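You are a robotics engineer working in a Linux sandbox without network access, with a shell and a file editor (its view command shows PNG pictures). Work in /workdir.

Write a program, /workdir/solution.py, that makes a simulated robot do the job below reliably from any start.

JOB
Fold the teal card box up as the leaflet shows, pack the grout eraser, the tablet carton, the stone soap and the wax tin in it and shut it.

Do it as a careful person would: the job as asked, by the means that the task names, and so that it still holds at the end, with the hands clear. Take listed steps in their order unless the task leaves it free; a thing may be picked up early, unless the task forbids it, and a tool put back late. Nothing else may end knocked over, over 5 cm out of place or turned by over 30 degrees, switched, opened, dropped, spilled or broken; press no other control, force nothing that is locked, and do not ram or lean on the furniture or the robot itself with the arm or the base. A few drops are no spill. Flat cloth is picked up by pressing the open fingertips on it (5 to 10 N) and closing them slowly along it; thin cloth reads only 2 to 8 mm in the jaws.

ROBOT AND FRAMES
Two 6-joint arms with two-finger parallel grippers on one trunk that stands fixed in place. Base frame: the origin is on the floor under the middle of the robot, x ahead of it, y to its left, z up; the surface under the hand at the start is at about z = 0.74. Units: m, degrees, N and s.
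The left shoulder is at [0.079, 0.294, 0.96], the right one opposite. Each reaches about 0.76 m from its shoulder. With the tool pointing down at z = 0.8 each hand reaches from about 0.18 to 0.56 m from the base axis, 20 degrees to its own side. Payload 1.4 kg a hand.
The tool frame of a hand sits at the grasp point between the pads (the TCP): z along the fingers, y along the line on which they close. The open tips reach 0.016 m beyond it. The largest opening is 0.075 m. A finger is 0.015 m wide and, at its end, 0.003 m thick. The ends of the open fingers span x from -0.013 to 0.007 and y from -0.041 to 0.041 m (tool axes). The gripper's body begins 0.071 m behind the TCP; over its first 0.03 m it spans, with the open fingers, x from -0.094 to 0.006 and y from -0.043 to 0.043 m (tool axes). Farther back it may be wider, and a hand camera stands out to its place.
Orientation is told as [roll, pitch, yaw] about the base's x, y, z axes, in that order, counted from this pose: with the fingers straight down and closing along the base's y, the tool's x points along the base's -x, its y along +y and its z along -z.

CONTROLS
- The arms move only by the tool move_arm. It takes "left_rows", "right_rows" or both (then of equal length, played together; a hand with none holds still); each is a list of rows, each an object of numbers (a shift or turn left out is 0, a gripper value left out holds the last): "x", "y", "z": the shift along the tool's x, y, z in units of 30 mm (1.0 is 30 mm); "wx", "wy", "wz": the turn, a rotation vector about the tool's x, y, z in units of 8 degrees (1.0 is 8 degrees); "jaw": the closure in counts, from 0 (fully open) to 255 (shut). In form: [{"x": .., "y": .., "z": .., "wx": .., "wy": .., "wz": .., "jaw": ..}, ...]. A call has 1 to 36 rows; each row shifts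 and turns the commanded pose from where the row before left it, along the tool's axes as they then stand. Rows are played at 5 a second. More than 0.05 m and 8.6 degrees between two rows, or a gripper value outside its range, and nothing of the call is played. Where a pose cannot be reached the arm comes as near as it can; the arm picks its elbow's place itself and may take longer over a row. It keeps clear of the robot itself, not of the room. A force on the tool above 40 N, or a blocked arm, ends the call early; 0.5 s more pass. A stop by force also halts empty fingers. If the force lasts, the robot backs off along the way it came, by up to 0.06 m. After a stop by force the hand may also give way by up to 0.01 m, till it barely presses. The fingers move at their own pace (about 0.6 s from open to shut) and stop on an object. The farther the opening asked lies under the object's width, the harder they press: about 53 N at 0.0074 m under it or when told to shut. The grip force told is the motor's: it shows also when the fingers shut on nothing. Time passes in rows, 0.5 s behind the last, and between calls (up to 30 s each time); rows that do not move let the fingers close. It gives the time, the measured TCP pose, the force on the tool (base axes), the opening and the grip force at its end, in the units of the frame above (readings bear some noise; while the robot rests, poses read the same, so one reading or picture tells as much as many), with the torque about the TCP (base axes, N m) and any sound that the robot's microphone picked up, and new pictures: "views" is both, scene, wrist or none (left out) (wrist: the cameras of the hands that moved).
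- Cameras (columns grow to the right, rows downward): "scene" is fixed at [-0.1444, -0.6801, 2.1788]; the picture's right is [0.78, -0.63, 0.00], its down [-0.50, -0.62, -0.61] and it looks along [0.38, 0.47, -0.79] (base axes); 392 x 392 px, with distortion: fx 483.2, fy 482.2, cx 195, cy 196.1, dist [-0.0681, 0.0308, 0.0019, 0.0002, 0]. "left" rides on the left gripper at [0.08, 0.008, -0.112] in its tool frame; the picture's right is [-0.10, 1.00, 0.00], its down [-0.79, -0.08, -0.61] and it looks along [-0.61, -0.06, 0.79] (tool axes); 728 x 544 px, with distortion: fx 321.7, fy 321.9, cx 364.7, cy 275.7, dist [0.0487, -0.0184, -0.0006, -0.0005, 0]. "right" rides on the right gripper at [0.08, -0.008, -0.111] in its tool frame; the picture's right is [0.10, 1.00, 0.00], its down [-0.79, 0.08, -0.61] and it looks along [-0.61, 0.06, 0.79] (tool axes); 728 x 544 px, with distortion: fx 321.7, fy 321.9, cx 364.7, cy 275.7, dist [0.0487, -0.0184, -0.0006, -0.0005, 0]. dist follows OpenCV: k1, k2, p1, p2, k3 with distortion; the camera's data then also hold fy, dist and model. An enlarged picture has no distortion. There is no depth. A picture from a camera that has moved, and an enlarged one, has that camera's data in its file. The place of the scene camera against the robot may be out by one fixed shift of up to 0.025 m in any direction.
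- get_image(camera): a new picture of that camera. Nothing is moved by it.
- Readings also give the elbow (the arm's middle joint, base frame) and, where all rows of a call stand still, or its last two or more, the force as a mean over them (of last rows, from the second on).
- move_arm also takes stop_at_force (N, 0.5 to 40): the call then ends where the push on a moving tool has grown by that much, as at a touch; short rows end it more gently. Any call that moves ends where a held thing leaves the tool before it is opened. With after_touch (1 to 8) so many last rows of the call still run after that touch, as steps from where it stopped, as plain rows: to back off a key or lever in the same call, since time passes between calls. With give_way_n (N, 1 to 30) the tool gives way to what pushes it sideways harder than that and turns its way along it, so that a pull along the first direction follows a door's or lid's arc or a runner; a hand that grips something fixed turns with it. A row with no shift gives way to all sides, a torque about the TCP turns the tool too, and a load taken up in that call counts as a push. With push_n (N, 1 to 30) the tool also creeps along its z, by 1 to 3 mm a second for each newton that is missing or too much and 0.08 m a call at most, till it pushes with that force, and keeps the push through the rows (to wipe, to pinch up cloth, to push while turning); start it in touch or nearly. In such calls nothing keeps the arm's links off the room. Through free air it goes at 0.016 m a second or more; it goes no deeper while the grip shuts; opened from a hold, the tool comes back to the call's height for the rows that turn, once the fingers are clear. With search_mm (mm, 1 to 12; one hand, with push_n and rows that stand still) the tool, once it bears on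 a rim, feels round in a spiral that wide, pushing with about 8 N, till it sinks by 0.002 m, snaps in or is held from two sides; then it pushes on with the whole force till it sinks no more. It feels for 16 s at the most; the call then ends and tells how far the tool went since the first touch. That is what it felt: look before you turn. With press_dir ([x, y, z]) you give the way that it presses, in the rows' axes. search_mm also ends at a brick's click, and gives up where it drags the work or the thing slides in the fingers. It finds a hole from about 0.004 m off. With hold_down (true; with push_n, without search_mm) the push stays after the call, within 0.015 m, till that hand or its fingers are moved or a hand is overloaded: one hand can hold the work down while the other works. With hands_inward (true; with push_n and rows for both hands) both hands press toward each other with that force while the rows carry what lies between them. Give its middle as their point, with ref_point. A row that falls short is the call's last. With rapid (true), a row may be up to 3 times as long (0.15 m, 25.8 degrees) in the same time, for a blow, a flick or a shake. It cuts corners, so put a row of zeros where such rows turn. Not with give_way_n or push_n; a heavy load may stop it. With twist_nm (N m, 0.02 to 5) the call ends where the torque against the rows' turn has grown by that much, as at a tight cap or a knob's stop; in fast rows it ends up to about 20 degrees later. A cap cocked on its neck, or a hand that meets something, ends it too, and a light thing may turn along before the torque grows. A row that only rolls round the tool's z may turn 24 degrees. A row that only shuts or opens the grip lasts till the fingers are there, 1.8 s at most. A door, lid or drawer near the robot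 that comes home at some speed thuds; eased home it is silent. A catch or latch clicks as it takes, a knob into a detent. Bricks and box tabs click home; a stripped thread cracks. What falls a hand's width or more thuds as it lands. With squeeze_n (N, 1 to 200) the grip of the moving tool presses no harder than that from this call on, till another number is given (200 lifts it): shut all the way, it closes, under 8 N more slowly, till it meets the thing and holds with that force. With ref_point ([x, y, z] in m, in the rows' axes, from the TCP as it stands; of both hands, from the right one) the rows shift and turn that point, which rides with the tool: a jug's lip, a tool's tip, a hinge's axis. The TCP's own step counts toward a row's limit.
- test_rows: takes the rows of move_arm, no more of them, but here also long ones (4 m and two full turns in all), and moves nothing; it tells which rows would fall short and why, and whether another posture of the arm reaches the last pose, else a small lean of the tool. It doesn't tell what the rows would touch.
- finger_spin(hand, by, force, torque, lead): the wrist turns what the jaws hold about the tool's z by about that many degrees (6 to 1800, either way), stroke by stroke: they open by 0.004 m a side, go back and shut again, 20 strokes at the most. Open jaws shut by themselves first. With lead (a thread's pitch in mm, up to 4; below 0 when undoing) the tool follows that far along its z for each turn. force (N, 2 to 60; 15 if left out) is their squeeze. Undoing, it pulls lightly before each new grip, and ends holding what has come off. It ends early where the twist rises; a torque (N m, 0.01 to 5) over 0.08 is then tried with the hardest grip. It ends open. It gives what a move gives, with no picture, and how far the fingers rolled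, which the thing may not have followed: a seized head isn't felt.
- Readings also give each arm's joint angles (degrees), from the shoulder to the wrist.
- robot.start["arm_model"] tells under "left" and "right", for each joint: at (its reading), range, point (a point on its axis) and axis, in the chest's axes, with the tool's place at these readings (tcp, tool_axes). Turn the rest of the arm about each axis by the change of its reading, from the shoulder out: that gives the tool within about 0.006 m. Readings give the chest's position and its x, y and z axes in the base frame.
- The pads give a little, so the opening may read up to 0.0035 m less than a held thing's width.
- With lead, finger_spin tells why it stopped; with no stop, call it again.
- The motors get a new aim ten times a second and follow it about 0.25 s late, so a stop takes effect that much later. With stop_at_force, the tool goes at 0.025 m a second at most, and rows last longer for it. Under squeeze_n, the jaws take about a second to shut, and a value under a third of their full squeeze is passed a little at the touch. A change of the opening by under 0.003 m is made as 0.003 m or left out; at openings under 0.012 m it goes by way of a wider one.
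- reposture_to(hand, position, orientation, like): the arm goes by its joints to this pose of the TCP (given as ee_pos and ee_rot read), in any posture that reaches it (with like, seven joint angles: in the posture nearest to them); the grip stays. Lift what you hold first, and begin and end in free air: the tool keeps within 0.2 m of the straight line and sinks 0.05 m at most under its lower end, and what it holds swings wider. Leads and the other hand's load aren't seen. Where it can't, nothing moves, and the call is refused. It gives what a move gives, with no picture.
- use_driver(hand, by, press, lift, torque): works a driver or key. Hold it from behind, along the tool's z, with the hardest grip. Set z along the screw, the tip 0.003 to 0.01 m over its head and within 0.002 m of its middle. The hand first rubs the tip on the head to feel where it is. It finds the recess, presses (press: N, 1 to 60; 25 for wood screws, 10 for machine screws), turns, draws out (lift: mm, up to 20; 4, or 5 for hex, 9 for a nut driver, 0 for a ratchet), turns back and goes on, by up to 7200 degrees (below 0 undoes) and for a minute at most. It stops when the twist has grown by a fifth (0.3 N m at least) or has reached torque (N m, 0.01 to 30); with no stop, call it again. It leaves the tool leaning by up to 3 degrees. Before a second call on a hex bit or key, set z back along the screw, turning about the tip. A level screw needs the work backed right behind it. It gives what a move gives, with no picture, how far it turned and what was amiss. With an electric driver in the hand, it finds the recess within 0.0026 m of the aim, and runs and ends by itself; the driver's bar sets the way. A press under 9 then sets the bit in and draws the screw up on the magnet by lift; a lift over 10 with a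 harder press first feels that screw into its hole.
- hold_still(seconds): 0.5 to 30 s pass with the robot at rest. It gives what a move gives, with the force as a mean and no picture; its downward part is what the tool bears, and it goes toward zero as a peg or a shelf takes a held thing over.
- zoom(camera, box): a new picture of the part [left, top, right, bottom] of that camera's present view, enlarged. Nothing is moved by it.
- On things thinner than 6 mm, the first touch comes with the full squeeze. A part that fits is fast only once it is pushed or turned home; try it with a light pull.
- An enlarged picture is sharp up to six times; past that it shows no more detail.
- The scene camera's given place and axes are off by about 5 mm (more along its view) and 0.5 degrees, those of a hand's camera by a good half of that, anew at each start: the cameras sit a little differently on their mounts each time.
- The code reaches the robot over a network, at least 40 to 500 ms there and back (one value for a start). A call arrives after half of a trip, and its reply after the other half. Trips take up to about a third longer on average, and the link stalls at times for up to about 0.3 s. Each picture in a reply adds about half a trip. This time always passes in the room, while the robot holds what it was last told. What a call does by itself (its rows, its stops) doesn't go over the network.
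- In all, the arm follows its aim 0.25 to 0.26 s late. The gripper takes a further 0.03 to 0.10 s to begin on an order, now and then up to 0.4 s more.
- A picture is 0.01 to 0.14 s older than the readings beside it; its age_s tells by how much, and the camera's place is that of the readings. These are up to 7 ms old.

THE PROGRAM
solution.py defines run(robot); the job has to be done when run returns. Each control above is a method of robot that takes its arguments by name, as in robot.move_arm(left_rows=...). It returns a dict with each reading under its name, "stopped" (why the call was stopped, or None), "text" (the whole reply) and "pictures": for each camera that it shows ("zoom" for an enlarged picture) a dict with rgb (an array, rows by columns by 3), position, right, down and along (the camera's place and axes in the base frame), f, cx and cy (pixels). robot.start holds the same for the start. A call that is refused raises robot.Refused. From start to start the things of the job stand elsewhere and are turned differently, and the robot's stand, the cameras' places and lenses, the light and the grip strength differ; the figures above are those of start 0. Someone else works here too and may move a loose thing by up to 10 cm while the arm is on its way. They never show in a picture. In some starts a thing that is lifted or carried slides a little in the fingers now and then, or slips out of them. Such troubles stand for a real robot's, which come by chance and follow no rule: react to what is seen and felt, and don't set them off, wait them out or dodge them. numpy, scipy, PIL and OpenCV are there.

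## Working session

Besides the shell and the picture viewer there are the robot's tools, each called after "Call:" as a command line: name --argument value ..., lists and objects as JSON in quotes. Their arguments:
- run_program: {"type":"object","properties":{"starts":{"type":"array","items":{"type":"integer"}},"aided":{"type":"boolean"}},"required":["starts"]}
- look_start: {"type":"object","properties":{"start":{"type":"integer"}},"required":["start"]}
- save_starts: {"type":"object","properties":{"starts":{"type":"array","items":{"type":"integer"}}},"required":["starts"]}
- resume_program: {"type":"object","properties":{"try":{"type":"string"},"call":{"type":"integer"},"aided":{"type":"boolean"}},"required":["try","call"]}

Start 0 reads:
t: 0.0
left_ee_pos: [0.345, 0.1906, 0.9532]
left_ee_rot: [-0.5, -0.2, -0.1]
left_force: [0.2, 0.2, 0.1]
left_moment: [-0.06, -0.01, 0.03]
left_opening: 0.0751
left_gripper_force: 0.1
left_joint angles: [18.2, 16.2, 0.0, 92.1, 71.4, 89.6, 18.1]
left_elbow: [0.1489, 0.2711, 1.2139]
right_ee_pos: [0.3123, -0.1133, 0.953]
right_ee_rot: [0.6, 0.1, 0.2]
right_force: [0.4, -0.1, 0.6]
right_moment: [-0.03, 0.01, 0.01]
right_opening: 0.0751
right_gripper_force: 0.0
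right_joint angles: [32.0, 17.1, 0.0, 90.9, 71.7, 89.5, 31.8]
right_elbow: [0.143, -0.2481, 1.2121]
chest position: [-0.0, -0.0002, 0.9601]
chest axes: [[1.0, 0.0, 0.0], [0.0, 1.0, 0.0], [0.0, 0.0, 1.0]]
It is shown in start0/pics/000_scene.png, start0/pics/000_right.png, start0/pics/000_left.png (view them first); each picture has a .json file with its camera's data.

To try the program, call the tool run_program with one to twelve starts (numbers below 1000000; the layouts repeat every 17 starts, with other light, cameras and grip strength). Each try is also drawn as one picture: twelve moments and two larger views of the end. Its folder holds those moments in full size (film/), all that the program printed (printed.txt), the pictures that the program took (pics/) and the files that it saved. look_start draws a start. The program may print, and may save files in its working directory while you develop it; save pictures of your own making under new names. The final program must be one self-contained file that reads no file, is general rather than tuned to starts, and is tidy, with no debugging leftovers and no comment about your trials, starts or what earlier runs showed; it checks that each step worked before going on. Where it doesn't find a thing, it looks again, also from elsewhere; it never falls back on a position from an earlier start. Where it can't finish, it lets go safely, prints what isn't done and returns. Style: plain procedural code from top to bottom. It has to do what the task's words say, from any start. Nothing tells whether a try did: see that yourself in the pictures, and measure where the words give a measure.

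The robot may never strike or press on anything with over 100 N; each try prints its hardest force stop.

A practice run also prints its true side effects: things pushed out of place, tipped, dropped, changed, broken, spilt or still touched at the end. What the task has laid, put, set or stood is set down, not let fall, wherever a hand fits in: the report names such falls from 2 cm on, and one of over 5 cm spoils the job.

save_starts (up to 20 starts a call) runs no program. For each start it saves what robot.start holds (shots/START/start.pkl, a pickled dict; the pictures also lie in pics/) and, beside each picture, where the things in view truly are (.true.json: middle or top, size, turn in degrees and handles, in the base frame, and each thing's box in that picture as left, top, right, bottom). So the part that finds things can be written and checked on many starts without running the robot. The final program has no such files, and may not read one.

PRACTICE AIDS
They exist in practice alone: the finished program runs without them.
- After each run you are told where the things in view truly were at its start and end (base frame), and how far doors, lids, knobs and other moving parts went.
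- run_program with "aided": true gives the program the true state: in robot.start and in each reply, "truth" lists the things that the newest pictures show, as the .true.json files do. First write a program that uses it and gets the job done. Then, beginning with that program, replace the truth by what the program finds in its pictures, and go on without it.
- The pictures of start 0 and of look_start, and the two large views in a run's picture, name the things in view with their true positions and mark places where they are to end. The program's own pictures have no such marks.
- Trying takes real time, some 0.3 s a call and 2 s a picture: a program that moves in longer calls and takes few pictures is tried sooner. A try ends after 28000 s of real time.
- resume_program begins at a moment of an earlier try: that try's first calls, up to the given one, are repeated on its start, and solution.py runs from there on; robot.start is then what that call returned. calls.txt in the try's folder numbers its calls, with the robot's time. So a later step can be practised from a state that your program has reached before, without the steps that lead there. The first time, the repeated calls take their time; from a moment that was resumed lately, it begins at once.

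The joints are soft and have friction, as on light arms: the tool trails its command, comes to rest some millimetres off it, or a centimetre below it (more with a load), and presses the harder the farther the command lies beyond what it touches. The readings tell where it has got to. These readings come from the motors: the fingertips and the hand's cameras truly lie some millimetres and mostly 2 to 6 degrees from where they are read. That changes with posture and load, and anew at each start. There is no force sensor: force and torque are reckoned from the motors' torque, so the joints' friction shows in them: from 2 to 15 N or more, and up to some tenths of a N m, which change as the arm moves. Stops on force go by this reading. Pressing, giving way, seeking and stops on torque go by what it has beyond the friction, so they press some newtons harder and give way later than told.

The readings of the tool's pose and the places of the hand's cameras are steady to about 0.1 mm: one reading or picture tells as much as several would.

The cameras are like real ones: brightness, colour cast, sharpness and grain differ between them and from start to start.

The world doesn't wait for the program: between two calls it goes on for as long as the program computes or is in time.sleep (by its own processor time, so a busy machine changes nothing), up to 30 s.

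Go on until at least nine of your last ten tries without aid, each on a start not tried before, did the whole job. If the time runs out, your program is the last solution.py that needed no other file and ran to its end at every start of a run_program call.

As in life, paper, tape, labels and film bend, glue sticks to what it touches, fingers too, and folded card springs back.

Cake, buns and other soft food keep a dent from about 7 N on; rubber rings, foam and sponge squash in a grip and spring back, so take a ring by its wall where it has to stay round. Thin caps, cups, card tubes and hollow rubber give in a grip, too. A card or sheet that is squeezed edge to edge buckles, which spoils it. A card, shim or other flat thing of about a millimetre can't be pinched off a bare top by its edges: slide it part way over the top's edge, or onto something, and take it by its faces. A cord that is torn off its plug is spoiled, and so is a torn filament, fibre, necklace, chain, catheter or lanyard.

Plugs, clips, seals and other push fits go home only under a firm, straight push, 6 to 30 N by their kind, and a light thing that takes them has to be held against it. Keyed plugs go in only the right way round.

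```bash
cd /workdir && ls -laR . | head -50 && cat start0/pics/*.json
```

```text
.:
total 16
drwxr-xr-x  4 agent agent 4096 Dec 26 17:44 .
drwxr-xr-x 22 root  root  4096 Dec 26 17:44 ..
drwxr-xr-x  2 agent agent 4096 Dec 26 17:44 pics
drwxr-xr-x  3 agent agent 4096 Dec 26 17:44 start0

./pics:
total 8
drwxr-xr-x 2 agent agent 4096 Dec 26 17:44 .
drwxr-xr-x 4 agent agent 4096 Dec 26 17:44 ..

./start0:
total 12
drwxr-xr-x 3 agent agent 4096 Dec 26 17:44 .
drwxr-xr-x 4 agent agent 4096 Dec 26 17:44 ..
drwxr-xr-x 2 agent agent 4096 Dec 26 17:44 pics

./start0/pics:
total 1380
drwxr-xr-x 2 agent agent   4096 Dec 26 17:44 .
drwxr-xr-x 3 agent agent   4096 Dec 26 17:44 ..
-rw-r--r-- 1 agent agent    276 Jan  1  1970 000_left.json
-rw-r--r-- 1 agent agent 590378 Jan  1  1970 000_left.png
-rw-r--r-- 1 agent agent    277 Jan  1  1970 000_right.json
-rw-r--r-- 1 agent agent 565188 Jan  1  1970 000_right.png
-rw-r--r-- 1 agent agent    278 Jan  1  1970 000_scene.json
-rw-r--r-- 1 agent agent 231440 Jan  1  1970 000_scene.png
{"position": [0.2644, 0.1998, 1.064], "right": [0.098, 0.9952, -0.008], "down": [0.785, -0.0724, 0.6153], "along": [0.6117, -0.0666, -0.7882], "f": 321.7, "cx": 364.7, "cy": 275.7, "fy": 321.9, "dist": [0.0487, -0.0184, -0.0006, -0.0005, 0], "model": "radial", "age_s": 0.035}{"position": [0.2329, -0.1221, 1.0641], "right": [-0.1027, 0.9947, 0.0112], "down": [0.788, 0.0745, 0.6111], "along": [0.607, 0.0716, -0.7914], "f": 321.7, "cx": 364.7, "cy": 275.7, "fy": 321.9, "dist": [0.0487, -0.0184, -0.0006, -0.0005, 0], "model": "radial", "age_s": 0.024}{"position": [-0.1444, -0.6801, 2.1788], "right": [0.7764, -0.6302, 0.0], "down": [-0.5004, -0.6165, -0.6078], "along": [0.3831, 0.4719, -0.7941], "f": 483.2, "cx": 195.0, "cy": 196.1, "fy": 482.2, "dist": [-0.0681,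 0.0308, 0.0019, 0.0002, 0], "model": "radial", "age_s": 0.066}
```

View /workdir/start0/pics/000_scene.png

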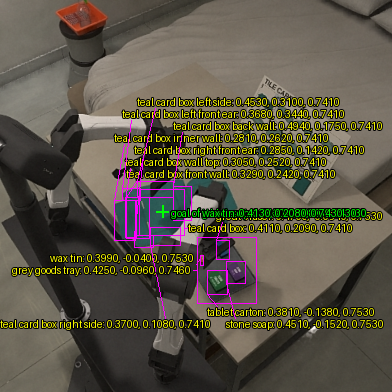

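View /workdir/start0/pics/000_right.png

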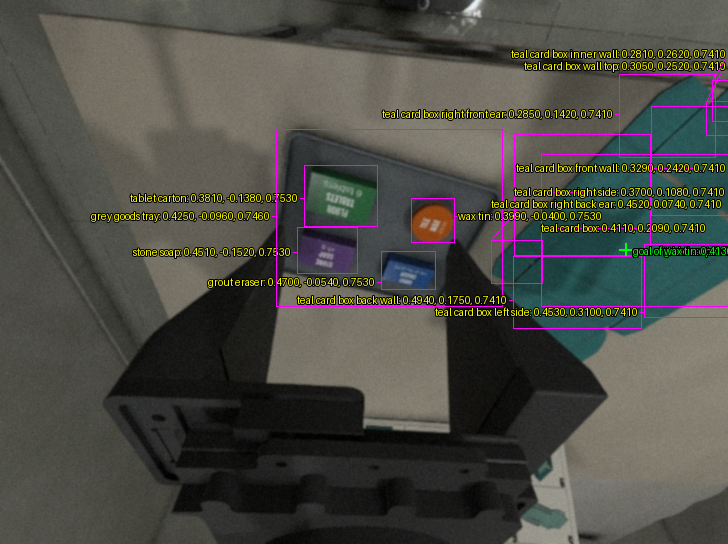

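View /workdir/start0/pics/000_left.png

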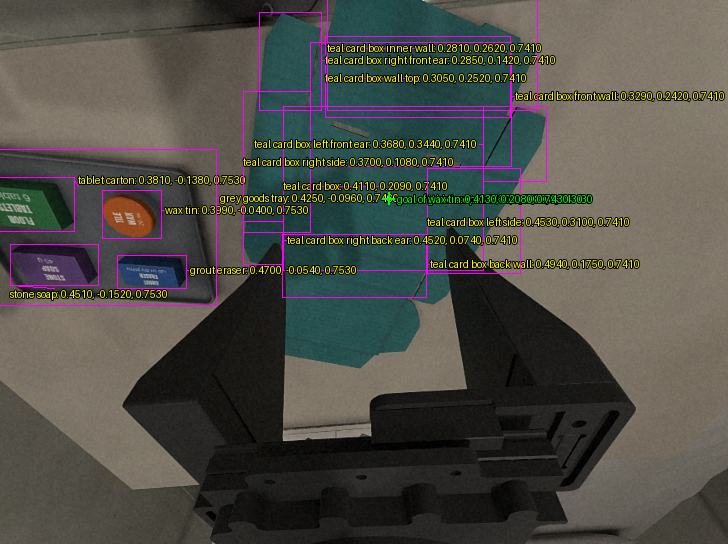

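Call:
save_starts --starts '[0,1,2,3,4,5,6,7,8,9,10,11,12,13,14,15,16]'

```text
shots/0: start.pkl, pics/000_scene.true.json, pics/000_right.true.json, pics/000_left.true.json
shots/1: start.pkl, pics/000_scene.true.json, pics/000_right.true.json, pics/000_left.true.json
shots/2: start.pkl, pics/000_scene.true.json, pics/000_right.true.json, pics/000_left.true.json
shots/3: start.pkl, pics/000_scene.true.json, pics/000_right.true.json, pics/000_left.true.json
shots/4: start.pkl, pics/000_scene.true.json, pics/000_right.true.json, pics/000_left.true.json
shots/5: start.pkl, pics/000_scene.true.json, pics/000_right.true.json, pics/000_left.true.json
shots/6: start.pkl, pics/000_scene.true.json, pics/000_right.true.json, pics/000_left.true.json
shots/7: start.pkl, pics/000_scene.true.json, pics/000_right.true.json, pics/000_left.true.json
shots/8: start.pkl, pics/000_scene.true.json, pics/000_right.true.json, pics/000_left.true.json
shots/9: start.pkl, pics/000_scene.true.json, pics/000_right.true.json, pics/000_left.true.json
shots/10: start.pkl, pics/000_scene.true.json, pics/000_right.true.json, pics/000_left.true.json
shots/11: start.pkl, pics/000_scene.true.json, pics/000_right.true.json, pics/000_left.true.json
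shots/12: start.pkl, pics/000_scene.true.json, pics/000_right.true.json, pics/000_left.true.json
shots/13: start.pkl, pics/000_scene.true.json, pics/000_right.true.json, pics/000_left.true.json
shots/14: start.pkl, pics/000_scene.true.json, pics/000_right.true.json, pics/000_left.true.json
shots/15: start.pkl, pics/000_scene.true.json, pics/000_right.true.json, pics/000_left.true.json
shots/16: start.pkl, pics/000_scene.true.json, pics/000_right.true.json, pics/000_left.true.json
```

Call:
look_start --start 1

```text
t: 0.0
left_ee_pos: [0.3052, 0.1293, 0.9977]
left_ee_rot: [-0.1, 0.6, -0.3]
left_force: [0.1, 0.9, 0.6]
left_moment: [0.01, 0.01, -0.02]
left_opening: 0.0749
left_gripper_force: 0.0
left_joint angles: [30.4, 14.6, 0.0, 84.1, 81.8, 89.6, 30.1]
left_elbow: [0.1349, 0.256, 1.2151]
right_ee_pos: [0.3029, -0.1405, 0.9921]
right_ee_rot: [0.5, -0.2, 0.1]
right_force: [0.4, -1.0, 0.1]
right_moment: [-0.01, -0.04, 0.0]
right_opening: 0.0749
right_gripper_force: 0.1
right_joint angles: [28.9, 11.9, 0.0, 88.6, 79.1, 89.6, 28.8]
right_elbow: [0.1253, -0.2641, 1.218]
chest position: [-0.0001, -0.0001, 0.96]
chest axes: [[1.0, 0.0, 0.0], [0.0, 1.0, 0.0], [0.0, 0.0, 1.0]]
pictures: runs/002_start1/pics/000_scene.png, runs/002_start1/pics/000_right.png, runs/002_start1/pics/000_left.png
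```

```bash
cd /workdir && ls shots/0 shots/0/pics && cat shots/0/pics/000_scene.true.json && python3 -c "
import pickle
d=pickle.load(open('shots/0/start.pkl','rb'))
for k,v in d.items():
    if k=='pictures':
        for c,p in v.items(): print(c,{a:(b if a!='rgb' else b.shape) for a,b in p.items()})
    else: print(k,v)
"; nproc; free -g; python3 -V; pip list 2>/dev/null
```

```text
shots/0:
pics
start.pkl

shots/0/pics:
000_left.json
000_left.png
000_left.true.json
000_right.json
000_right.png
000_right.true.json
000_scene.json
000_scene.png
000_scene.true.json
{"time_s": 0.0, "things": [{"name": "teal card box", "centre": [0.411, 0.209, 0.741], "size": [0.173, 0.133, 0.003], "yaw": -112.0, "tilt": 0, "foot_top_z": [0.74, 0.743], "box": [139, 189, 184, 235]}, {"name": "grout eraser", "centre": [0.47, -0.054, 0.753], "size": [0.058, 0.03, 0.019], "yaw": -101.0, "tilt": 0, "foot_top_z": [0.744, 0.763], "box": [216, 240, 229, 259]}, {"name": "teal card box inside", "top": [0.413, 0.208, 0.743], "size": [0.146, 0.096], "yaw": -112.0}, {"name": "tablet carton", "centre": [0.381, -0.138, 0.753], "size": [0.066, 0.042, 0.019], "yaw": -101.0, "tilt": 0, "foot_top_z": [0.744, 0.763], "box": [207, 270, 227, 294]}, {"name": "stone soap", "centre": [0.451, -0.152, 0.753], "size": [0.062, 0.038, 0.018], "yaw": -101.0, "tilt": 0, "foot_top_z": [0.744, 0.762], "box": [226, 261, 245, 283]}, {"name": "wax tin", "centre": [0.399, -0.04, 0.753], "size": [0.044, 0.044, 0.019], "yaw": 169.0, "tilt": 0, "foot_top_z": [0.744, 0.763], "box": [200, 255, 203, 265]}, {"name": "teal card box front wall", "centre": [0.329, 0.242, 0.741], "moves": "turns", "axis": [0.38, 0.93, 0.0], "pivot": [0.35, 0.234, 0.741], "now": -0.0, "shut_open": [90.0, 0.0], "box": [126, 197, 149, 238]}, {"name": "teal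 card box wall top", "centre": [0.305, 0.252, 0.741], "moves": "turns", "axis": [0.38, 0.93, 0.0], "pivot": [0.308, 0.251, 0.741], "now": -0.0, "shut_open": [90.0, 0.0], "box": [125, 200, 136, 237]}, {"name": "teal card box right front ear", "centre": [0.285, 0.142, 0.741], "handles": [[0.266, 0.155, 0.741]], "moves": "turns", "axis": [0.38, 0.93, 0.0], "pivot": [0.311, 0.131, 0.741], "now": -0.0, "shut_open": [90.0, 0.0], "box": [134, 235, 153, 247]}, {"name": "teal card box right side", "centre": [0.37, 0.108, 0.741], "moves": "turns", "axis": [-0.93, 0.38, 0.0], "pivot": [0.379, 0.129, 0.741], "now": 0.0, "shut_open": [90.0, 0.0], "box": [150, 227, 180, 245]}, {"name": "teal card box inner wall", "centre": [0.281, 0.262, 0.741], "handles": [[0.268, 0.267, 0.741]], "moves": "turns", "axis": [0.38, 0.93, 0.0], "pivot": [0.302, 0.253, 0.741], "now": -0.0, "shut_open": [90.0, 0.0], "box": [114, 200, 135, 240]}, {"name": "grey goods tray", "centre": [0.425, -0.096, 0.746], "size": [0.17, 0.22, 0.012], "yaw": 169.0, "tilt": 0, "foot_top_z": [0.74, 0.752], "box": [197, 237, 256, 303]}, {"name": "teal card box back wall", "centre": [0.494, 0.175, 0.741], "moves": "turns", "axis": [-0.38, -0.93, 0.0], "pivot": [0.473, 0.183, 0.741], "now": -0.0, "shut_open": [90.0, 0.0], "box": [173, 186, 191, 220]}, {"name": "teal card box left front ear", "centre": [0.368, 0.344, 0.741], "handles": [[0.344, 0.344, 0.741]], "moves": "turns", "axis": [0.38, 0.93, 0.0], "pivot": [0.394, 0.334, 0.741], "now": -0.0, "shut_open": [90.0, 0.0], "box": [122, 188, 140, 200]}, {"name": "teal card box left side", "centre": [0.453, 0.31, 0.741], "moves": "turns", "axis": [0.93, -0.38, 0.0], "pivot": [0.444, 0.289, 0.741], "now": 0.0, "shut_open": [90.0, 0.0], "box": [137, 181, 173, 197]}, {"name": "teal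 card box right back ear", "centre": [0.452, 0.074, 0.741], "handles": [[0.472, 0.071, 0.741]], "moves": "turns", "axis": [-0.38, -0.93, 0.0], "pivot": [0.428, 0.083, 0.741], "now": 0.0, "shut_open": [90.0, 0.0]}]}stopped None
text t: 0.0
left_ee_pos: [0.345, 0.1906, 0.9532]
left_ee_rot: [-0.5, -0.2, -0.1]
left_force: [0.2, 0.2, 0.1]
left_moment: [-0.06, -0.01, 0.03]
left_opening: 0.0751
left_gripper_force: 0.1
left_joint angles: [18.2, 16.2, 0.0, 92.1, 71.4, 89.6, 18.1]
left_elbow: [0.1489, 0.2711, 1.2139]
right_ee_pos: [0.3123, -0.1133, 0.953]
right_ee_rot: [0.6, 0.1, 0.2]
right_force: [0.4, -0.1, 0.6]
right_moment: [-0.03, 0.01, 0.01]
right_opening: 0.0751
right_gripper_force: 0.0
right_joint angles: [32.0, 17.1, 0.0, 90.9, 71.7, 89.5, 31.8]
right_elbow: [0.143, -0.2481, 1.2121]
chest position: [-0.0, -0.0002, 0.9601]
chest axes: [[1.0, 0.0, 0.0], [0.0, 1.0, 0.0], [0.0, 0.0, 1.0]]
t 0.0
left_ee_pos [0.345, 0.1906, 0.9532]
left_ee_rot [-0.5, -0.2, -0.1]
left_force [0.2, 0.2, 0.1]
left_moment [-0.06, -0.01, 0.03]
left_opening 0.0751
left_gripper_force 0.1
left_joint angles [18.2, 16.2, 0.0, 92.1, 71.4, 89.6, 18.1]
left_elbow [0.1489, 0.2711, 1.2139]
right_ee_pos [0.3123, -0.1133, 0.953]
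right_ee_rot [0.6, 0.1, 0.2]
right_force [0.4, -0.1, 0.6]
right_moment [-0.03, 0.01, 0.01]
right_opening 0.0751
right_gripper_force 0.0
right_joint angles [32.0, 17.1, 0.0, 90.9, 71.7, 89.5, 31.8]
right_elbow [0.143, -0.2481, 1.2121]
chest position [-0.0, -0.0002, 0.9601]
chest axes [[1.0, 0.0, 0.0], [0.0, 1.0, 0.0], [0.0, 0.0, 1.0]]
scene {'position': array([-0.1444, -0.6801,  2.1788]), 'right': array([ 0.7764, -0.6302,  0.    ]), 'down': array([-0.5004, -0.6165, -0.6078]), 'along': array([ 0.3831,  0.4719, -0.7941]), 'f': 483.2, 'cx': 195.0, 'cy': 196.1, 'fy': 482.2, 'dist': array([-0.0681,  0.0308,  0.0019,  0.0002,  0.    ]), 'model': 'radial', 'age_s': 0.066, 'rgb': (392, 392, 3)}
right {'position': array([ 0.2329, -0.1221,  1.0641]), 'right': array([-0.1027,  0.9947,  0.0112]), 'down': array([0.788 , 0.0745, 0.6111]), 'along': array([ 0.607 ,  0.0716, -0.7914]), 'f': 321.7, 'cx': 364.7, 'cy': 275.7, 'fy': 321.9, 'dist': array([ 0.0487, -0.0184, -0.0006, -0.0005,  0.    ]), 'model': 'radial', 'age_s': 0.024, 'rgb': (544, 728, 3)}
left {'position': array([0.2644, 0.1998, 1.064 ]), 'right': array([ 0.098 ,  0.9952, -0.008 ]), 'down': array([ 0.785 , -0.0724,  0.6153]), 'along': array([ 0.6117, -0.0666, -0.7882]), 'f': 321.7, 'cx': 364.7, 'cy': 275.7, 'fy': 321.9, 'dist': array([ 0.0487, -0.0184, -0.0006, -0.0005,  0.    ]), 'model': 'radial', 'age_s': 0.035, 'rgb': (544, 728, 3)}
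arm_model {'left': {'at': [18.22, 16.18, 0.0, 92.07, 71.36, 89.6, 18.1], 'range': [[-148.0, 173.0], [-88.0, 118.0], [0.0, 0.0], [2.0, 175.0], [-88.0, 88.0], [2.0, 178.0], [-118.0, 118.0]], 'point': [[0.06, 0.3, -0.0409], [0.079, 0.2937, 0.0], [0.079, 0.2937, 0.0], [0.1488, 0.2707, 0.2535], [0.3877, 0.1921, 0.2338], [0.4257, 0.1796, 0.1601], [0.3883, 0.1917, 0.1245]], 'axis': [[0.0, 0.0, -1.0], [0.3126, 0.9499, 0.0], [0.0, 0.0, 0.0], [0.3126, 0.9499, 0.0], [0.3126, 0.9499, 0.0], [0.9499, -0.3126, 0.0068], [-0.0042, 0.0088, 1.0]], 'slides': [False, False, False, False, False, False, False], 'tcp': [0.3449, 0.1906, -0.0067], 'tool_axes': [[-1.0, 0.002, -0.0042], [0.002, 1.0, -0.0088], [0.0042, -0.0088, -1.0]]}, 'right': {'at': [32.01, 17.13, 0.0, 90.9, 71.72, 89.47, 31.77], 'range': [[-148.0, 173.0], [-88.0, 118.0], [0.0, 0.0], [2.0, 175.0], [-88.0, 88.0], [2.0, 178.0], [-118.0, 118.0]], 'point': [[0.06, -0.3, -0.0409], [0.0769, -0.2894, 0.0], [0.0769, -0.2894, 0.0], [0.1429, -0.2482, 0.2523], [0.3562, -0.1148, 0.2335], [0.39, -0.0937, 0.1597], [0.3564, -0.1143, 0.1242]], 'axis': [[0.0, 0.0, 1.0], [-0.5301, 0.848, 0.0], [0.0, 0.0, 0.0], [-0.5301, 0.848, 0.0], [-0.5301, 0.848, 0.0], [-0.848, -0.5301, -0.0044], [-0.0012, 0.0102, -0.9999]], 'slides': [False, False, False, False, False, False, False], 'tcp': [0.3123, -0.1132, -0.0067], 'tool_axes': [[-1.0, -0.0042, 0.0012], [-0.0041, 0.9999, 0.0102], [-0.0012, 0.0102, -0.9999]]}}
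2
               total        used        free      shared  buff/cache   available
Mem:               3           0           3           0           0           3
Swap:              0           0           0
Python 3.13.15
```

View /workdir/runs/002_start1/pics/000_scene.png

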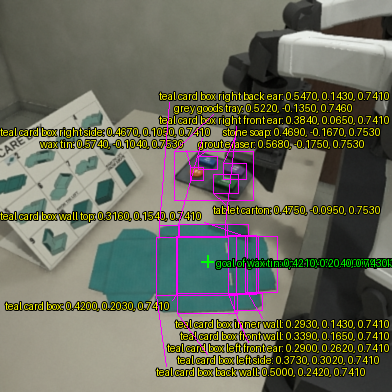

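```bash
cd /workdir && mkdir -p dev && cat > dev/mont.py <<'E'
import pickle, numpy as np, cv2, json
from PIL import Image
ims=[]
for s in range(17):
    d=pickle.load(open(f'shots/{s}/start.pkl','rb'))
    im=d['pictures']['scene']['rgb'].copy()
    print(s,im.shape,d['pictures']['scene']['position'],d['pictures']['scene']['f'],d['pictures']['left']['rgb'].shape,d['pictures']['left']['f'],d['left_ee_pos'],d['right_ee_pos'],d['chest position'])
    im=cv2.resize(im,(392,392))
    cv2.putText(im,str(s),(5,25),0,0.9,(255,255,0),2)
    ims.append(im)
ims+= [np.zeros_like(ims[0])]*3
Image.fromarray(np.vstack([np.hstack(ims[i*5:i*5+5]) for i in range(4)])).save('dev/scenes.png')
for s in range(17):
    T={}
    for c in ['scene','left','right']:
        for t in json.load(open(f'shots/{s}/pics/000_{c}.true.json'))['things']:
            T[t['name']]=t
    print('--',s)
    for n,t in T.items():
        if 'size' in t: print('  ',n,t.get('centre',t.get('top')),t['size'],t['yaw'])
    print('  ',[n.replace('teal card box ','') for n,t in T.items() if 'size' not in t])
E
python3 dev/mont.py
```

```text
0 (392, 392, 3) [-0.1444 -0.6801  2.1788] 483.2 (544, 728, 3) 321.7 [0.345, 0.1906, 0.9532] [0.3123, -0.1133, 0.953] [-0.0, -0.0002, 0.9601]
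1 (392, 392, 3) [0.2284 0.698  1.4089] 337.0 (544, 728, 3) 321.7 [0.3052, 0.1293, 0.9977] [0.3029, -0.1405, 0.9921] [-0.0001, -0.0001, 0.96]
2 (392, 392, 3) [0.087  0.6514 1.3395] 370.4 (544, 728, 3) 321.7 [0.2677, 0.0476, 0.9871] [0.3524, -0.1758, 0.9535] [0.0001, -0.0002, 0.96]
3 (392, 392, 3) [0.2803 0.9371 1.3899] 351.4 (544, 728, 3) 321.7 [0.2784, 0.2802, 0.9898] [0.2712, -0.0238, 0.9546] [0.0, -0.0001, 0.9599]
4 (392, 392, 3) [-0.6953  1.1133  2.242 ] 483.2 (544, 728, 3) 321.7 [0.3164, 0.1039, 0.9535] [0.3024, -0.1416, 0.9775] [-0.0, -0.0, 0.9599]
5 (392, 392, 3) [-0.0072  0.6573  1.3546] 379.2 (544, 728, 3) 321.7 [0.3224, 0.0846, 0.9551] [0.294, -0.1575, 1.0156] [-0.0002, -0.0, 0.9602]
6 (392, 392, 3) [0.1987 0.4256 1.4858] 343.2 (544, 728, 3) 321.7 [0.2718, 0.0343, 0.954] [0.2982, -0.323, 0.9537] [-0.0, -0.0001, 0.9601]
7 (392, 392, 3) [0.2088 0.576  1.6153] 388.4 (544, 728, 3) 321.7 [0.3111, 0.1191, 0.9544] [0.2648, -0.4576, 1.0052] [0.0001, -0.0003, 0.9601]
8 (392, 392, 3) [0.3288 0.7298 1.4032] 328.7 (544, 728, 3) 321.7 [0.2719, 0.036, 0.9961] [0.3289, -0.2167, 0.9943] [0.0, -0.0, 0.96]
9 (392, 392, 3) [0.0951 1.0394 1.5457] 483.2 (544, 728, 3) 321.7 [0.2707, 0.0425, 0.9543] [0.2345, -0.4919, 1.0183] [-0.0, -0.0001, 0.9599]
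10 (392, 392, 3) [0.2845 0.6635 1.4417] 378.5 (544, 728, 3) 321.7 [0.3219, 0.083, 0.9553] [0.247, -0.4789, 1.0082] [0.0001, -0.0002, 0.96]
11 (392, 392, 3) [0.3473 0.6782 1.5533] 360.3 (544, 728, 3) 321.7 [0.3089, 0.1182, 0.9542] [0.309, -0.1231, 0.9544] [0.0001, -0.0001, 0.9599]
12 (392, 392, 3) [0.1443 0.9017 1.7808] 470.2 (544, 728, 3) 321.7 [0.3018, 0.1461, 0.9911] [0.3053, -0.1347, 0.954] [0.0, -0.0001, 0.9599]
13 (392, 392, 3) [0.1886 0.556  1.4835] 344.6 (544, 728, 3) 321.7 [0.2713, 0.0388, 0.9549] [0.343, -0.2946, 0.9886] [0.0, -0.0001, 0.96]
14 (392, 392, 3) [0.2035 0.5449 1.5481] 372.4 (544, 728, 3) 321.7 [0.3135, 0.1121, 0.9544] [0.3743, -0.2667, 0.9539] [0.0001, 0.0, 0.96]
15 (392, 392, 3) [0.0723 0.7194 1.3764] 404.3 (544, 728, 3) 321.7 [0.3553, 0.1693, 0.9542] [0.3469, -0.1869, 0.9542] [0.0001, 0.0, 0.9601]
16 (392, 392, 3) [0.0194 0.7517 1.3771] 319.2 (544, 728, 3) 321.7 [0.2924, 0.1668, 0.993] [0.3098, -0.1244, 0.9543] [0.0001, -0.0, 0.9601]
-- 0
   teal card box [0.411, 0.209, 0.741] [0.173, 0.133, 0.003] -112.0
   grout eraser [0.47, -0.054, 0.753] [0.058, 0.03, 0.019] -101.0
   teal card box inside [0.413, 0.208, 0.743] [0.146, 0.096] -112.0
   tablet carton [0.381, -0.138, 0.753] [0.066, 0.042, 0.019] -101.0
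   stone soap [0.451, -0.152, 0.753] [0.062, 0.038, 0.018] -101.0
   wax tin [0.399, -0.04, 0.753] [0.044, 0.044, 0.019] 169.0
   grey goods tray [0.425, -0.096, 0.746] [0.17, 0.22, 0.012] 169.0
   ['front wall', 'wall top', 'right front ear', 'right side', 'inner wall', 'back wall', 'left front ear', 'left side', 'right back ear']
-- 1
   teal card box [0.42, 0.203, 0.741] [0.173, 0.133, 0.003] -64.0
   grout eraser [0.568, -0.175, 0.753] [0.058, 0.03, 0.019] 175.0
   teal card box inside [0.421, 0.204, 0.743] [0.146, 0.096] -64.0
   tablet carton [0.475, -0.095, 0.753] [0.066, 0.042, 0.019] 175.0
   stone soap [0.469, -0.167, 0.753] [0.062, 0.038, 0.018] 175.0
   wax tin [0.574, -0.104, 0.753] [0.044, 0.044, 0.019] 85.0
   grey goods tray [0.522, -0.135, 0.746] [0.17, 0.22, 0.012] 85.0
   ['inner wall', 'wall top', 'front wall', 'right front ear', 'left front ear', 'right side', 'left side', 'back wall', 'right back ear']
-- 2
   teal card box [0.368, 0.155, 0.741] [0.173, 0.133, 0.003] -112.0
   grout eraser [0.494, -0.237, 0.753] [0.058, 0.03, 0.019] 136.0
   teal card box inside [0.369, 0.155, 0.743] [0.146, 0.096] -112.0
   tablet carton [0.472, -0.116, 0.753] [0.066, 0.042, 0.019] 136.0
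   stone soap [0.422, -0.167, 0.753] [0.062, 0.038, 0.018] 136.0
   wax tin [0.544, -0.185, 0.753] [0.044, 0.044, 0.019] 46.0
   grey goods tray [0.483, -0.176, 0.746] [0.17, 0.22, 0.012] 46.0
   ['right front ear', 'right side', 'front wall', 'wall top', 'right back ear', 'inner wall', 'right lid wing', 'back wall', 'left front ear']
-- 3
   teal card box [0.356, 0.309, 0.741] [0.173, 0.133, 0.003] -6.0
   grout eraser [0.328, 0.017, 0.753] [0.058, 0.03, 0.019] 31.0
   teal card box inside [0.356, 0.31, 0.743] [0.146, 0.096] -6.0
   tablet carton [0.45, 0.008, 0.753] [0.066, 0.042, 0.019] 31.0
   stone soap [0.413, 0.069, 0.753] [0.062, 0.038, 0.018] 31.0
   wax tin [0.365, -0.044, 0.753] [0.044, 0.044, 0.019] -59.0
   grey goods tray [0.389, 0.012, 0.746] [0.17, 0.22, 0.012] -59.0
   ['left side', 'left front ear', 'front wall', 'wall top', 'left back ear', 'inner wall', 'back wall', 'right side', 'right front ear']
-- 4
   teal card box [0.412, 0.16, 0.741] [0.173, 0.133, 0.003] -108.0
   grout eraser [0.36, -0.202, 0.753] [0.058, 0.03, 0.019] 113.0
   teal card box inside [0.414, 0.16, 0.743] [0.146, 0.096] -108.0
   tablet carton [0.388, -0.082, 0.753] [0.066, 0.042, 0.019] 113.0
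   stone soap [0.321, -0.11, 0.753] [0.062, 0.038, 0.018] 113.0
   wax tin [0.427, -0.174, 0.753] [0.044, 0.044, 0.019] 23.0
   grey goods tray [0.374, -0.142, 0.746] [0.17, 0.22, 0.012] 23.0
   ['right front ear', 'right side', 'front wall', 'wall top', 'inner wall', 'right back ear', 'back wall', 'left front ear', 'left side']
-- 5
   teal card box [0.415, 0.184, 0.741] [0.173, 0.133, 0.003] -37.0
   grout eraser [0.395, -0.206, 0.753] [0.058, 0.03, 0.019] 68.0
   teal card box inside [0.416, 0.185, 0.743] [0.146, 0.096] -37.0
   tablet carton [0.5, -0.14, 0.753] [0.066, 0.042, 0.019] 68.0
   stone soap [0.433, -0.113, 0.753] [0.062, 0.038, 0.018] 68.0
   wax tin [0.462, -0.233, 0.753] [0.044, 0.044, 0.019] -22.0
   grey goods tray [0.448, -0.173, 0.746] [0.17, 0.22, 0.012] -22.0
   ['inner wall', 'wall top', 'front wall', 'left front ear', 'right front ear', 'left side', 'right side', 'back wall', 'left back ear']
-- 6
   teal card box [0.367, -0.004, 0.741] [0.173, 0.133, 0.003] -111.0
   grout eraser [0.466, -0.254, 0.753] [0.058, 0.03, 0.019] -9.0
   teal card box inside [0.369, -0.005, 0.743] [0.146, 0.096] -111.0
   tablet carton [0.553, -0.34, 0.753] [0.066, 0.042, 0.019] -9.0
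   stone soap [0.565, -0.269, 0.753] [0.062, 0.038, 0.018] -9.0
   wax tin [0.455, -0.325, 0.753] [0.044, 0.044, 0.019] -99.0
   grey goods tray [0.51, -0.297, 0.746] [0.17, 0.22, 0.012] -99.0
   ['wall top', 'front wall', 'inner wall', 'right front ear', 'left front ear', 'right side', 'left side', 'back wall', 'right back ear']
-- 7
   teal card box [0.403, 0.191, 0.741] [0.173, 0.133, 0.003] -11.0
   grout eraser [0.405, -0.084, 0.753] [0.058, 0.03, 0.019] 36.0
   teal card box inside [0.403, 0.192, 0.743] [0.146, 0.096] -11.0
   tablet carton [0.528, -0.084, 0.753] [0.066, 0.042, 0.019] 36.0
   stone soap [0.486, -0.026, 0.753] [0.062, 0.038, 0.018] 36.0
   wax tin [0.447, -0.142, 0.753] [0.044, 0.044, 0.019] -54.0
   ['left front ear', 'front wall', 'wall top', 'left side', 'inner wall', 'left back ear', 'right front ear', 'back wall', 'right side', 'right back ear']
-- 8
   teal card box [0.413, 0.131, 0.741] [0.173, 0.133, 0.003] 2.0
   grout eraser [0.466, -0.206, 0.753] [0.058, 0.03, 0.019] -40.0
   teal card box inside [0.413, 0.133, 0.743] [0.146, 0.096] 2.0
   tablet carton [0.497, -0.325, 0.753] [0.066, 0.042, 0.019] -40.0
   stone soap [0.543, -0.27, 0.753] [0.062, 0.038, 0.018] -40.0
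   wax tin [0.42, -0.261, 0.753] [0.044, 0.044, 0.019] -130.0
   grey goods tray [0.481, -0.266, 0.746] [0.17, 0.22, 0.012] -130.0
   ['left front ear', 'left side', 'front wall', 'wall top', 'inner wall', 'left back ear', 'back wall', 'right front ear', 'left lid wing']
-- 9
   teal card box [0.437, 0.148, 0.741] [0.173, 0.133, 0.003] -102.0
   grout eraser [0.354, -0.244, 0.753] [0.058, 0.03, 0.019] 48.0
   teal card box inside [0.439, 0.148, 0.743] [0.146, 0.096] -102.0
   tablet carton [0.475, -0.218, 0.753] [0.066, 0.042, 0.019] 48.0
   stone soap [0.422, -0.17, 0.753] [0.062, 0.038, 0.018] 48.0
   wax tin [0.408, -0.292, 0.753] [0.044, 0.044, 0.019] -42.0
   grey goods tray [0.415, -0.231, 0.746] [0.17, 0.22, 0.012] -42.0
   ['right front ear', 'inner wall', 'wall top', 'right side', 'front wall', 'right back ear', 'left front ear', 'back wall', 'left side']
-- 10
   teal card box [0.511, 0.164, 0.741] [0.173, 0.133, 0.003] -72.0
   grout eraser [0.542, -0.214, 0.753] [0.058, 0.03, 0.019] 136.0
   teal card box inside [0.512, 0.164, 0.743] [0.146, 0.096] -72.0
   tablet carton [0.519, -0.093, 0.753] [0.066, 0.042, 0.019] 136.0
   stone soap [0.47, -0.145, 0.753] [0.062, 0.038, 0.018] 136.0
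   wax tin [0.591, -0.162, 0.753] [0.044, 0.044, 0.019] 46.0
   ['inner wall', 'wall top', 'front wall', 'right front ear', 'left front ear', 'right side', 'left side', 'back wall', 'right back ear', 'left back ear']
-- 11
   teal card box [0.435, 0.204, 0.741] [0.173, 0.133, 0.003] -50.0
   grout eraser [0.373, -0.138, 0.753] [0.058, 0.03, 0.019] 49.0
   teal card box inside [0.437, 0.205, 0.743] [0.146, 0.096] -50.0
   tablet carton [0.493, -0.109, 0.753] [0.066, 0.042, 0.019] 49.0
   stone soap [0.439, -0.062, 0.753] [0.062, 0.038, 0.018] 49.0
   wax tin [0.428, -0.185, 0.753] [0.044, 0.044, 0.019] -41.0
   grey goods tray [0.433, -0.123, 0.746] [0.17, 0.22, 0.012] -41.0
   ['inner wall', 'wall top', 'front wall', 'left front ear', 'right front ear', 'left side', 'right side', 'back wall', 'left back ear']
-- 12
   teal card box [0.414, 0.162, 0.741] [0.173, 0.133, 0.003] 29.0
   grout eraser [0.261, -0.152, 0.753] [0.058, 0.03, 0.019] 54.0
   teal card box inside [0.413, 0.164, 0.743] [0.146, 0.096] 29.0
   tablet carton [0.378, -0.113, 0.753] [0.066, 0.042, 0.019] 54.0
   stone soap [0.319, -0.071, 0.753] [0.062, 0.038, 0.018] 54.0
   wax tin [0.319, -0.194, 0.753] [0.044, 0.044, 0.019] -36.0
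   grey goods tray [0.319, -0.133, 0.746] [0.17, 0.22, 0.012] -36.0
   ['left side', 'left back ear', 'left front ear', 'back wall', 'left lid wing', 'lid', 'front wall', 'wall top', 'inner wall']
-- 13
   teal card box [0.477, 0.055, 0.741] [0.173, 0.133, 0.003] 54.0
   grout eraser [0.534, -0.337, 0.753] [0.058, 0.03, 0.019] 142.0
   teal card box inside [0.476, 0.056, 0.743] [0.146, 0.096] 54.0
   tablet carton [0.499, -0.219, 0.753] [0.066, 0.042, 0.019] 142.0
   stone soap [0.455, -0.276, 0.753] [0.062, 0.038, 0.018] 142.0
   wax tin [0.578, -0.28, 0.753] [0.044, 0.044, 0.019] 52.0
   grey goods tray [0.516, -0.278, 0.746] [0.17, 0.22, 0.012] 52.0
   ['left lid wing', 'left back ear', 'lid', 'back wall', 'lid flap', 'left side', 'right lid wing', 'right back ear', 'left front ear']
-- 14
   teal card box [0.358, 0.127, 0.741] [0.173, 0.133, 0.003] 0.0
   grout eraser [0.475, -0.201, 0.753] [0.058, 0.03, 0.019] -163.0
   teal card box inside [0.358, 0.129, 0.743] [0.146, 0.096] 0.0
   tablet carton [0.359, -0.161, 0.753] [0.066, 0.042, 0.019] -163.0
   stone soap [0.379, -0.23, 0.753] [0.062, 0.038, 0.018] -163.0
   wax tin [0.454, -0.132, 0.753] [0.044, 0.044, 0.019] 107.0
   grey goods tray [0.417, -0.181, 0.746] [0.17, 0.22, 0.012] 107.0
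   ['left side', 'front wall', 'left front ear', 'back wall', 'wall top', 'left back ear', 'inner wall', 'right side', 'right front ear']
-- 15
   teal card box [0.504, 0.168, 0.741] [0.173, 0.133, 0.003] -43.0
   grout eraser [0.511, -0.138, 0.753] [0.058, 0.03, 0.019] -177.0
   teal card box inside [0.505, 0.169, 0.743] [0.146, 0.096] -43.0
   tablet carton [0.407, -0.071, 0.753] [0.066, 0.042, 0.019] -177.0
   stone soap [0.411, -0.143, 0.753] [0.062, 0.038, 0.018] -177.0
   wax tin [0.507, -0.066, 0.753] [0.044, 0.044, 0.019] 93.0
   grey goods tray [0.459, -0.104, 0.746] [0.17, 0.22, 0.012] 93.0
   ['left front ear', 'left side', 'front wall', 'wall top', 'inner wall', 'left back ear', 'back wall', 'right front ear', 'right side']
-- 16
   teal card box [0.44, 0.21, 0.741] [0.173, 0.133, 0.003] -42.0
   grout eraser [0.377, -0.04, 0.753] [0.058, 0.03, 0.019] -85.0
   teal card box inside [0.441, 0.212, 0.743] [0.146, 0.096] -42.0
   tablet carton [0.315, -0.147, 0.753] [0.066, 0.042, 0.019] -85.0
   stone soap [0.386, -0.14, 0.753] [0.062, 0.038, 0.018] -85.0
   wax tin [0.305, -0.047, 0.753] [0.044, 0.044, 0.019] -175.0
   grey goods tray [0.346, -0.093, 0.746] [0.17, 0.22, 0.012] -175.0
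   ['left front ear', 'wall top', 'inner wall', 'front wall', 'left side', 'right front ear', 'left back ear', 'back wall', 'right side']
```

View /workdir/dev/scenes.png

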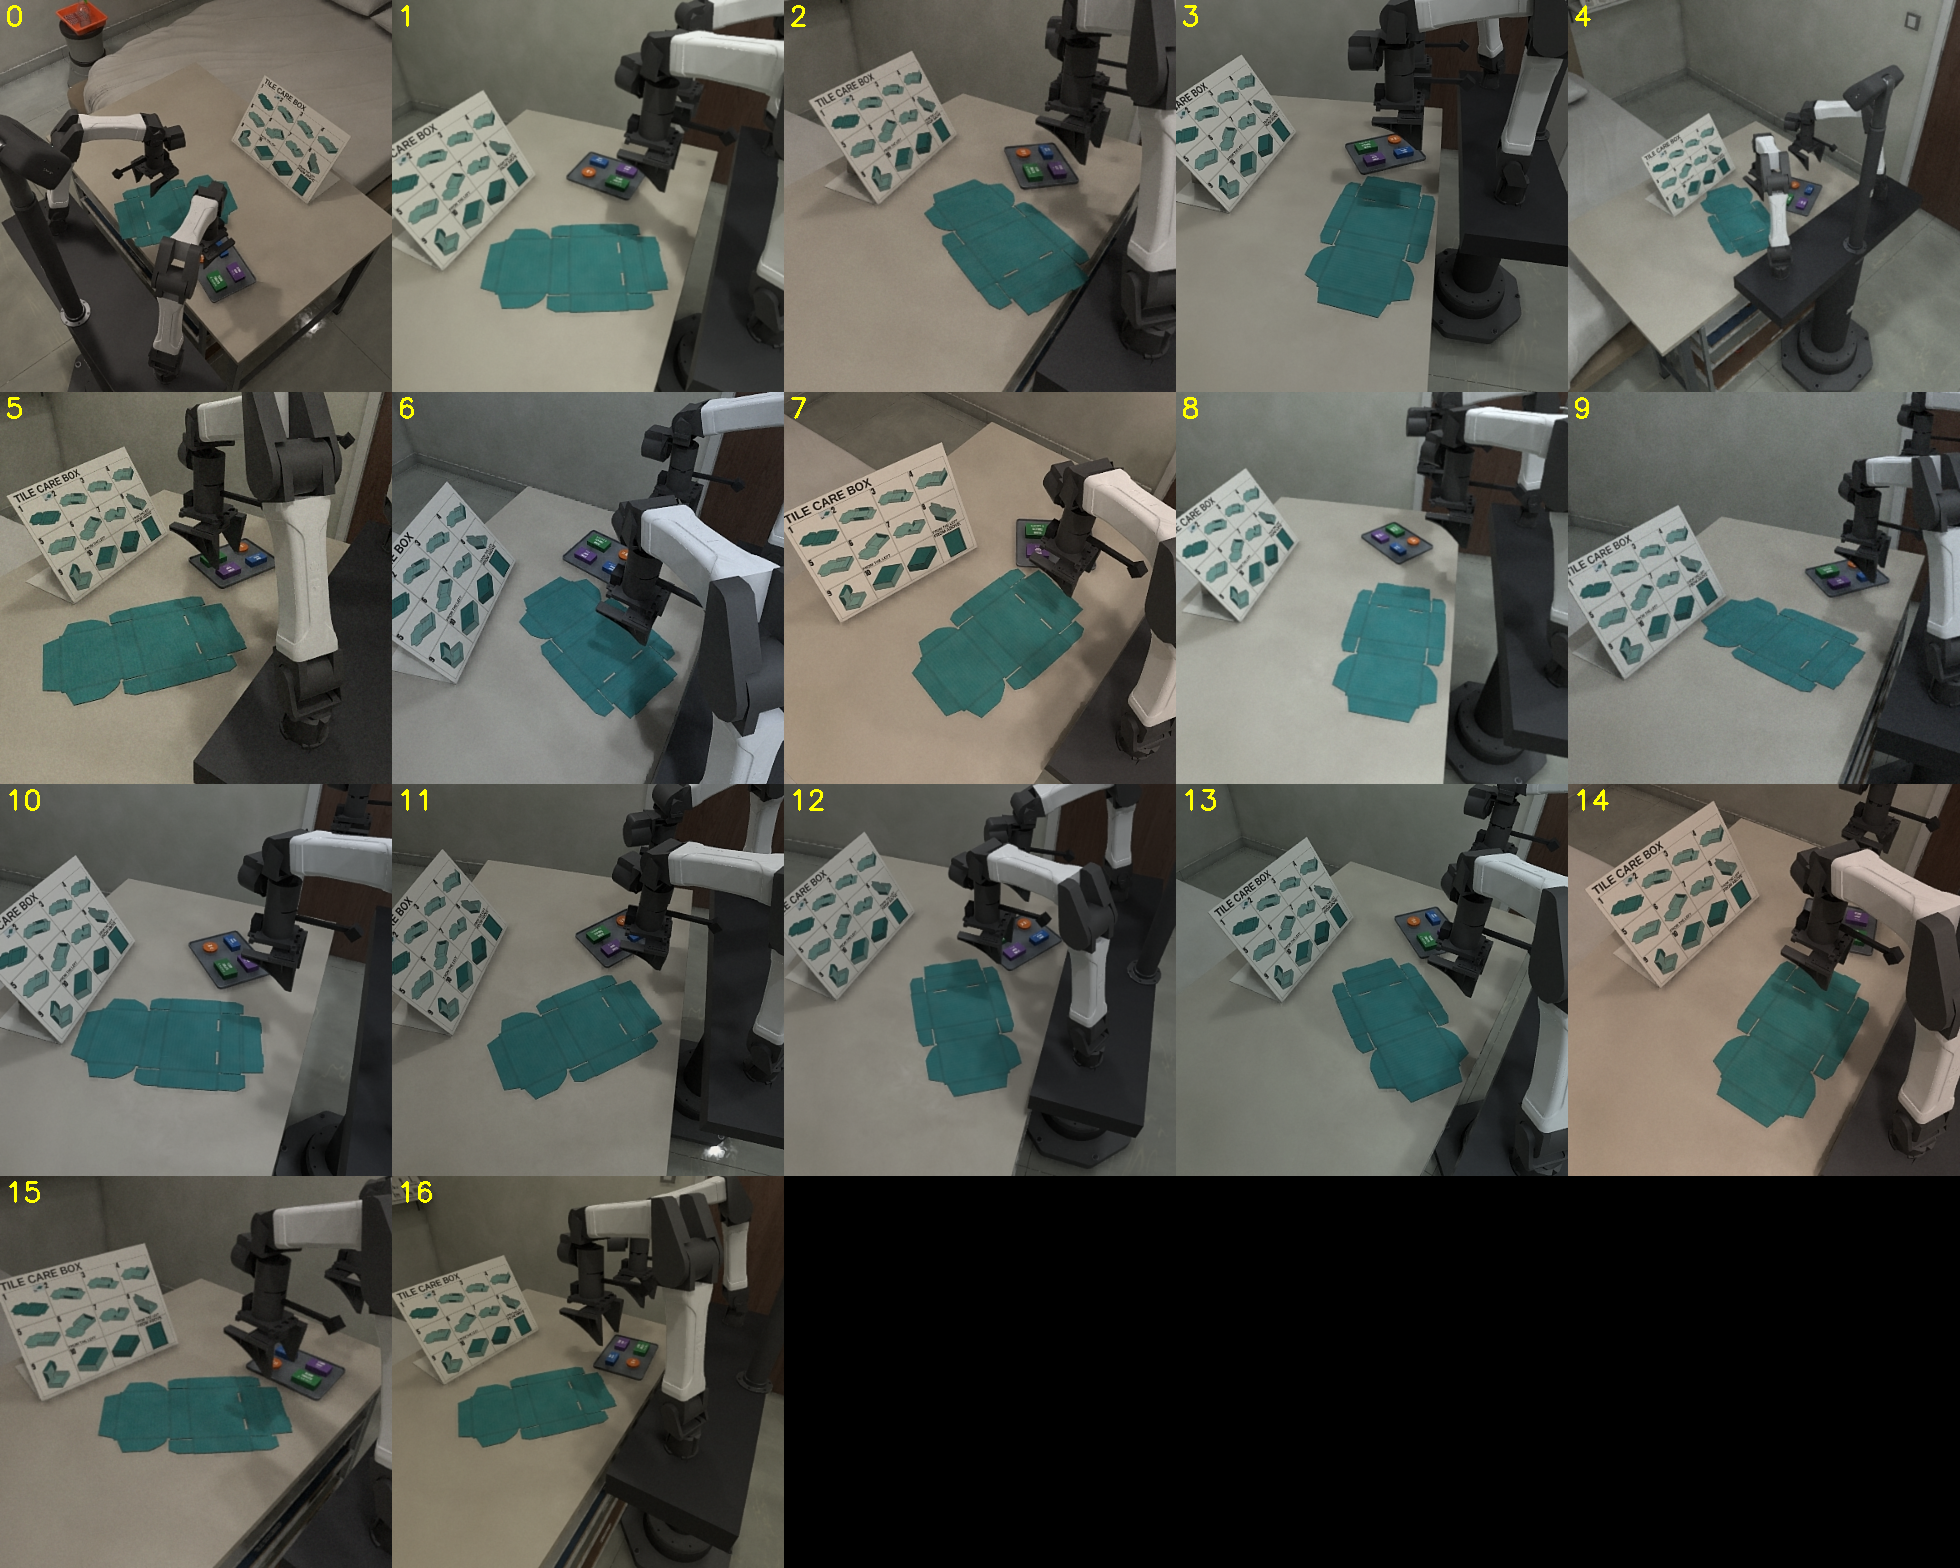

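```bash
cd /workdir && cat > solution.py <<'E'
from PIL import Image
def run(robot):
    print([m for m in dir(robot) if not m.startswith('_')])
    for i,b in enumerate([[0,45,200,245],[0,70,100,170],[90,50,190,150],[20,130,120,230],[100,110,200,210],[110,160,310,360],[190,170,300,280],[120,230,240,350]]):
        r=robot.zoom(camera='scene',box=b)
        print(r['text'], r['pictures']['zoom']['rgb'].shape)
    print(robot.start.get('truth'))
    print(r.get('truth'))
E
```

```text
(no output)
```

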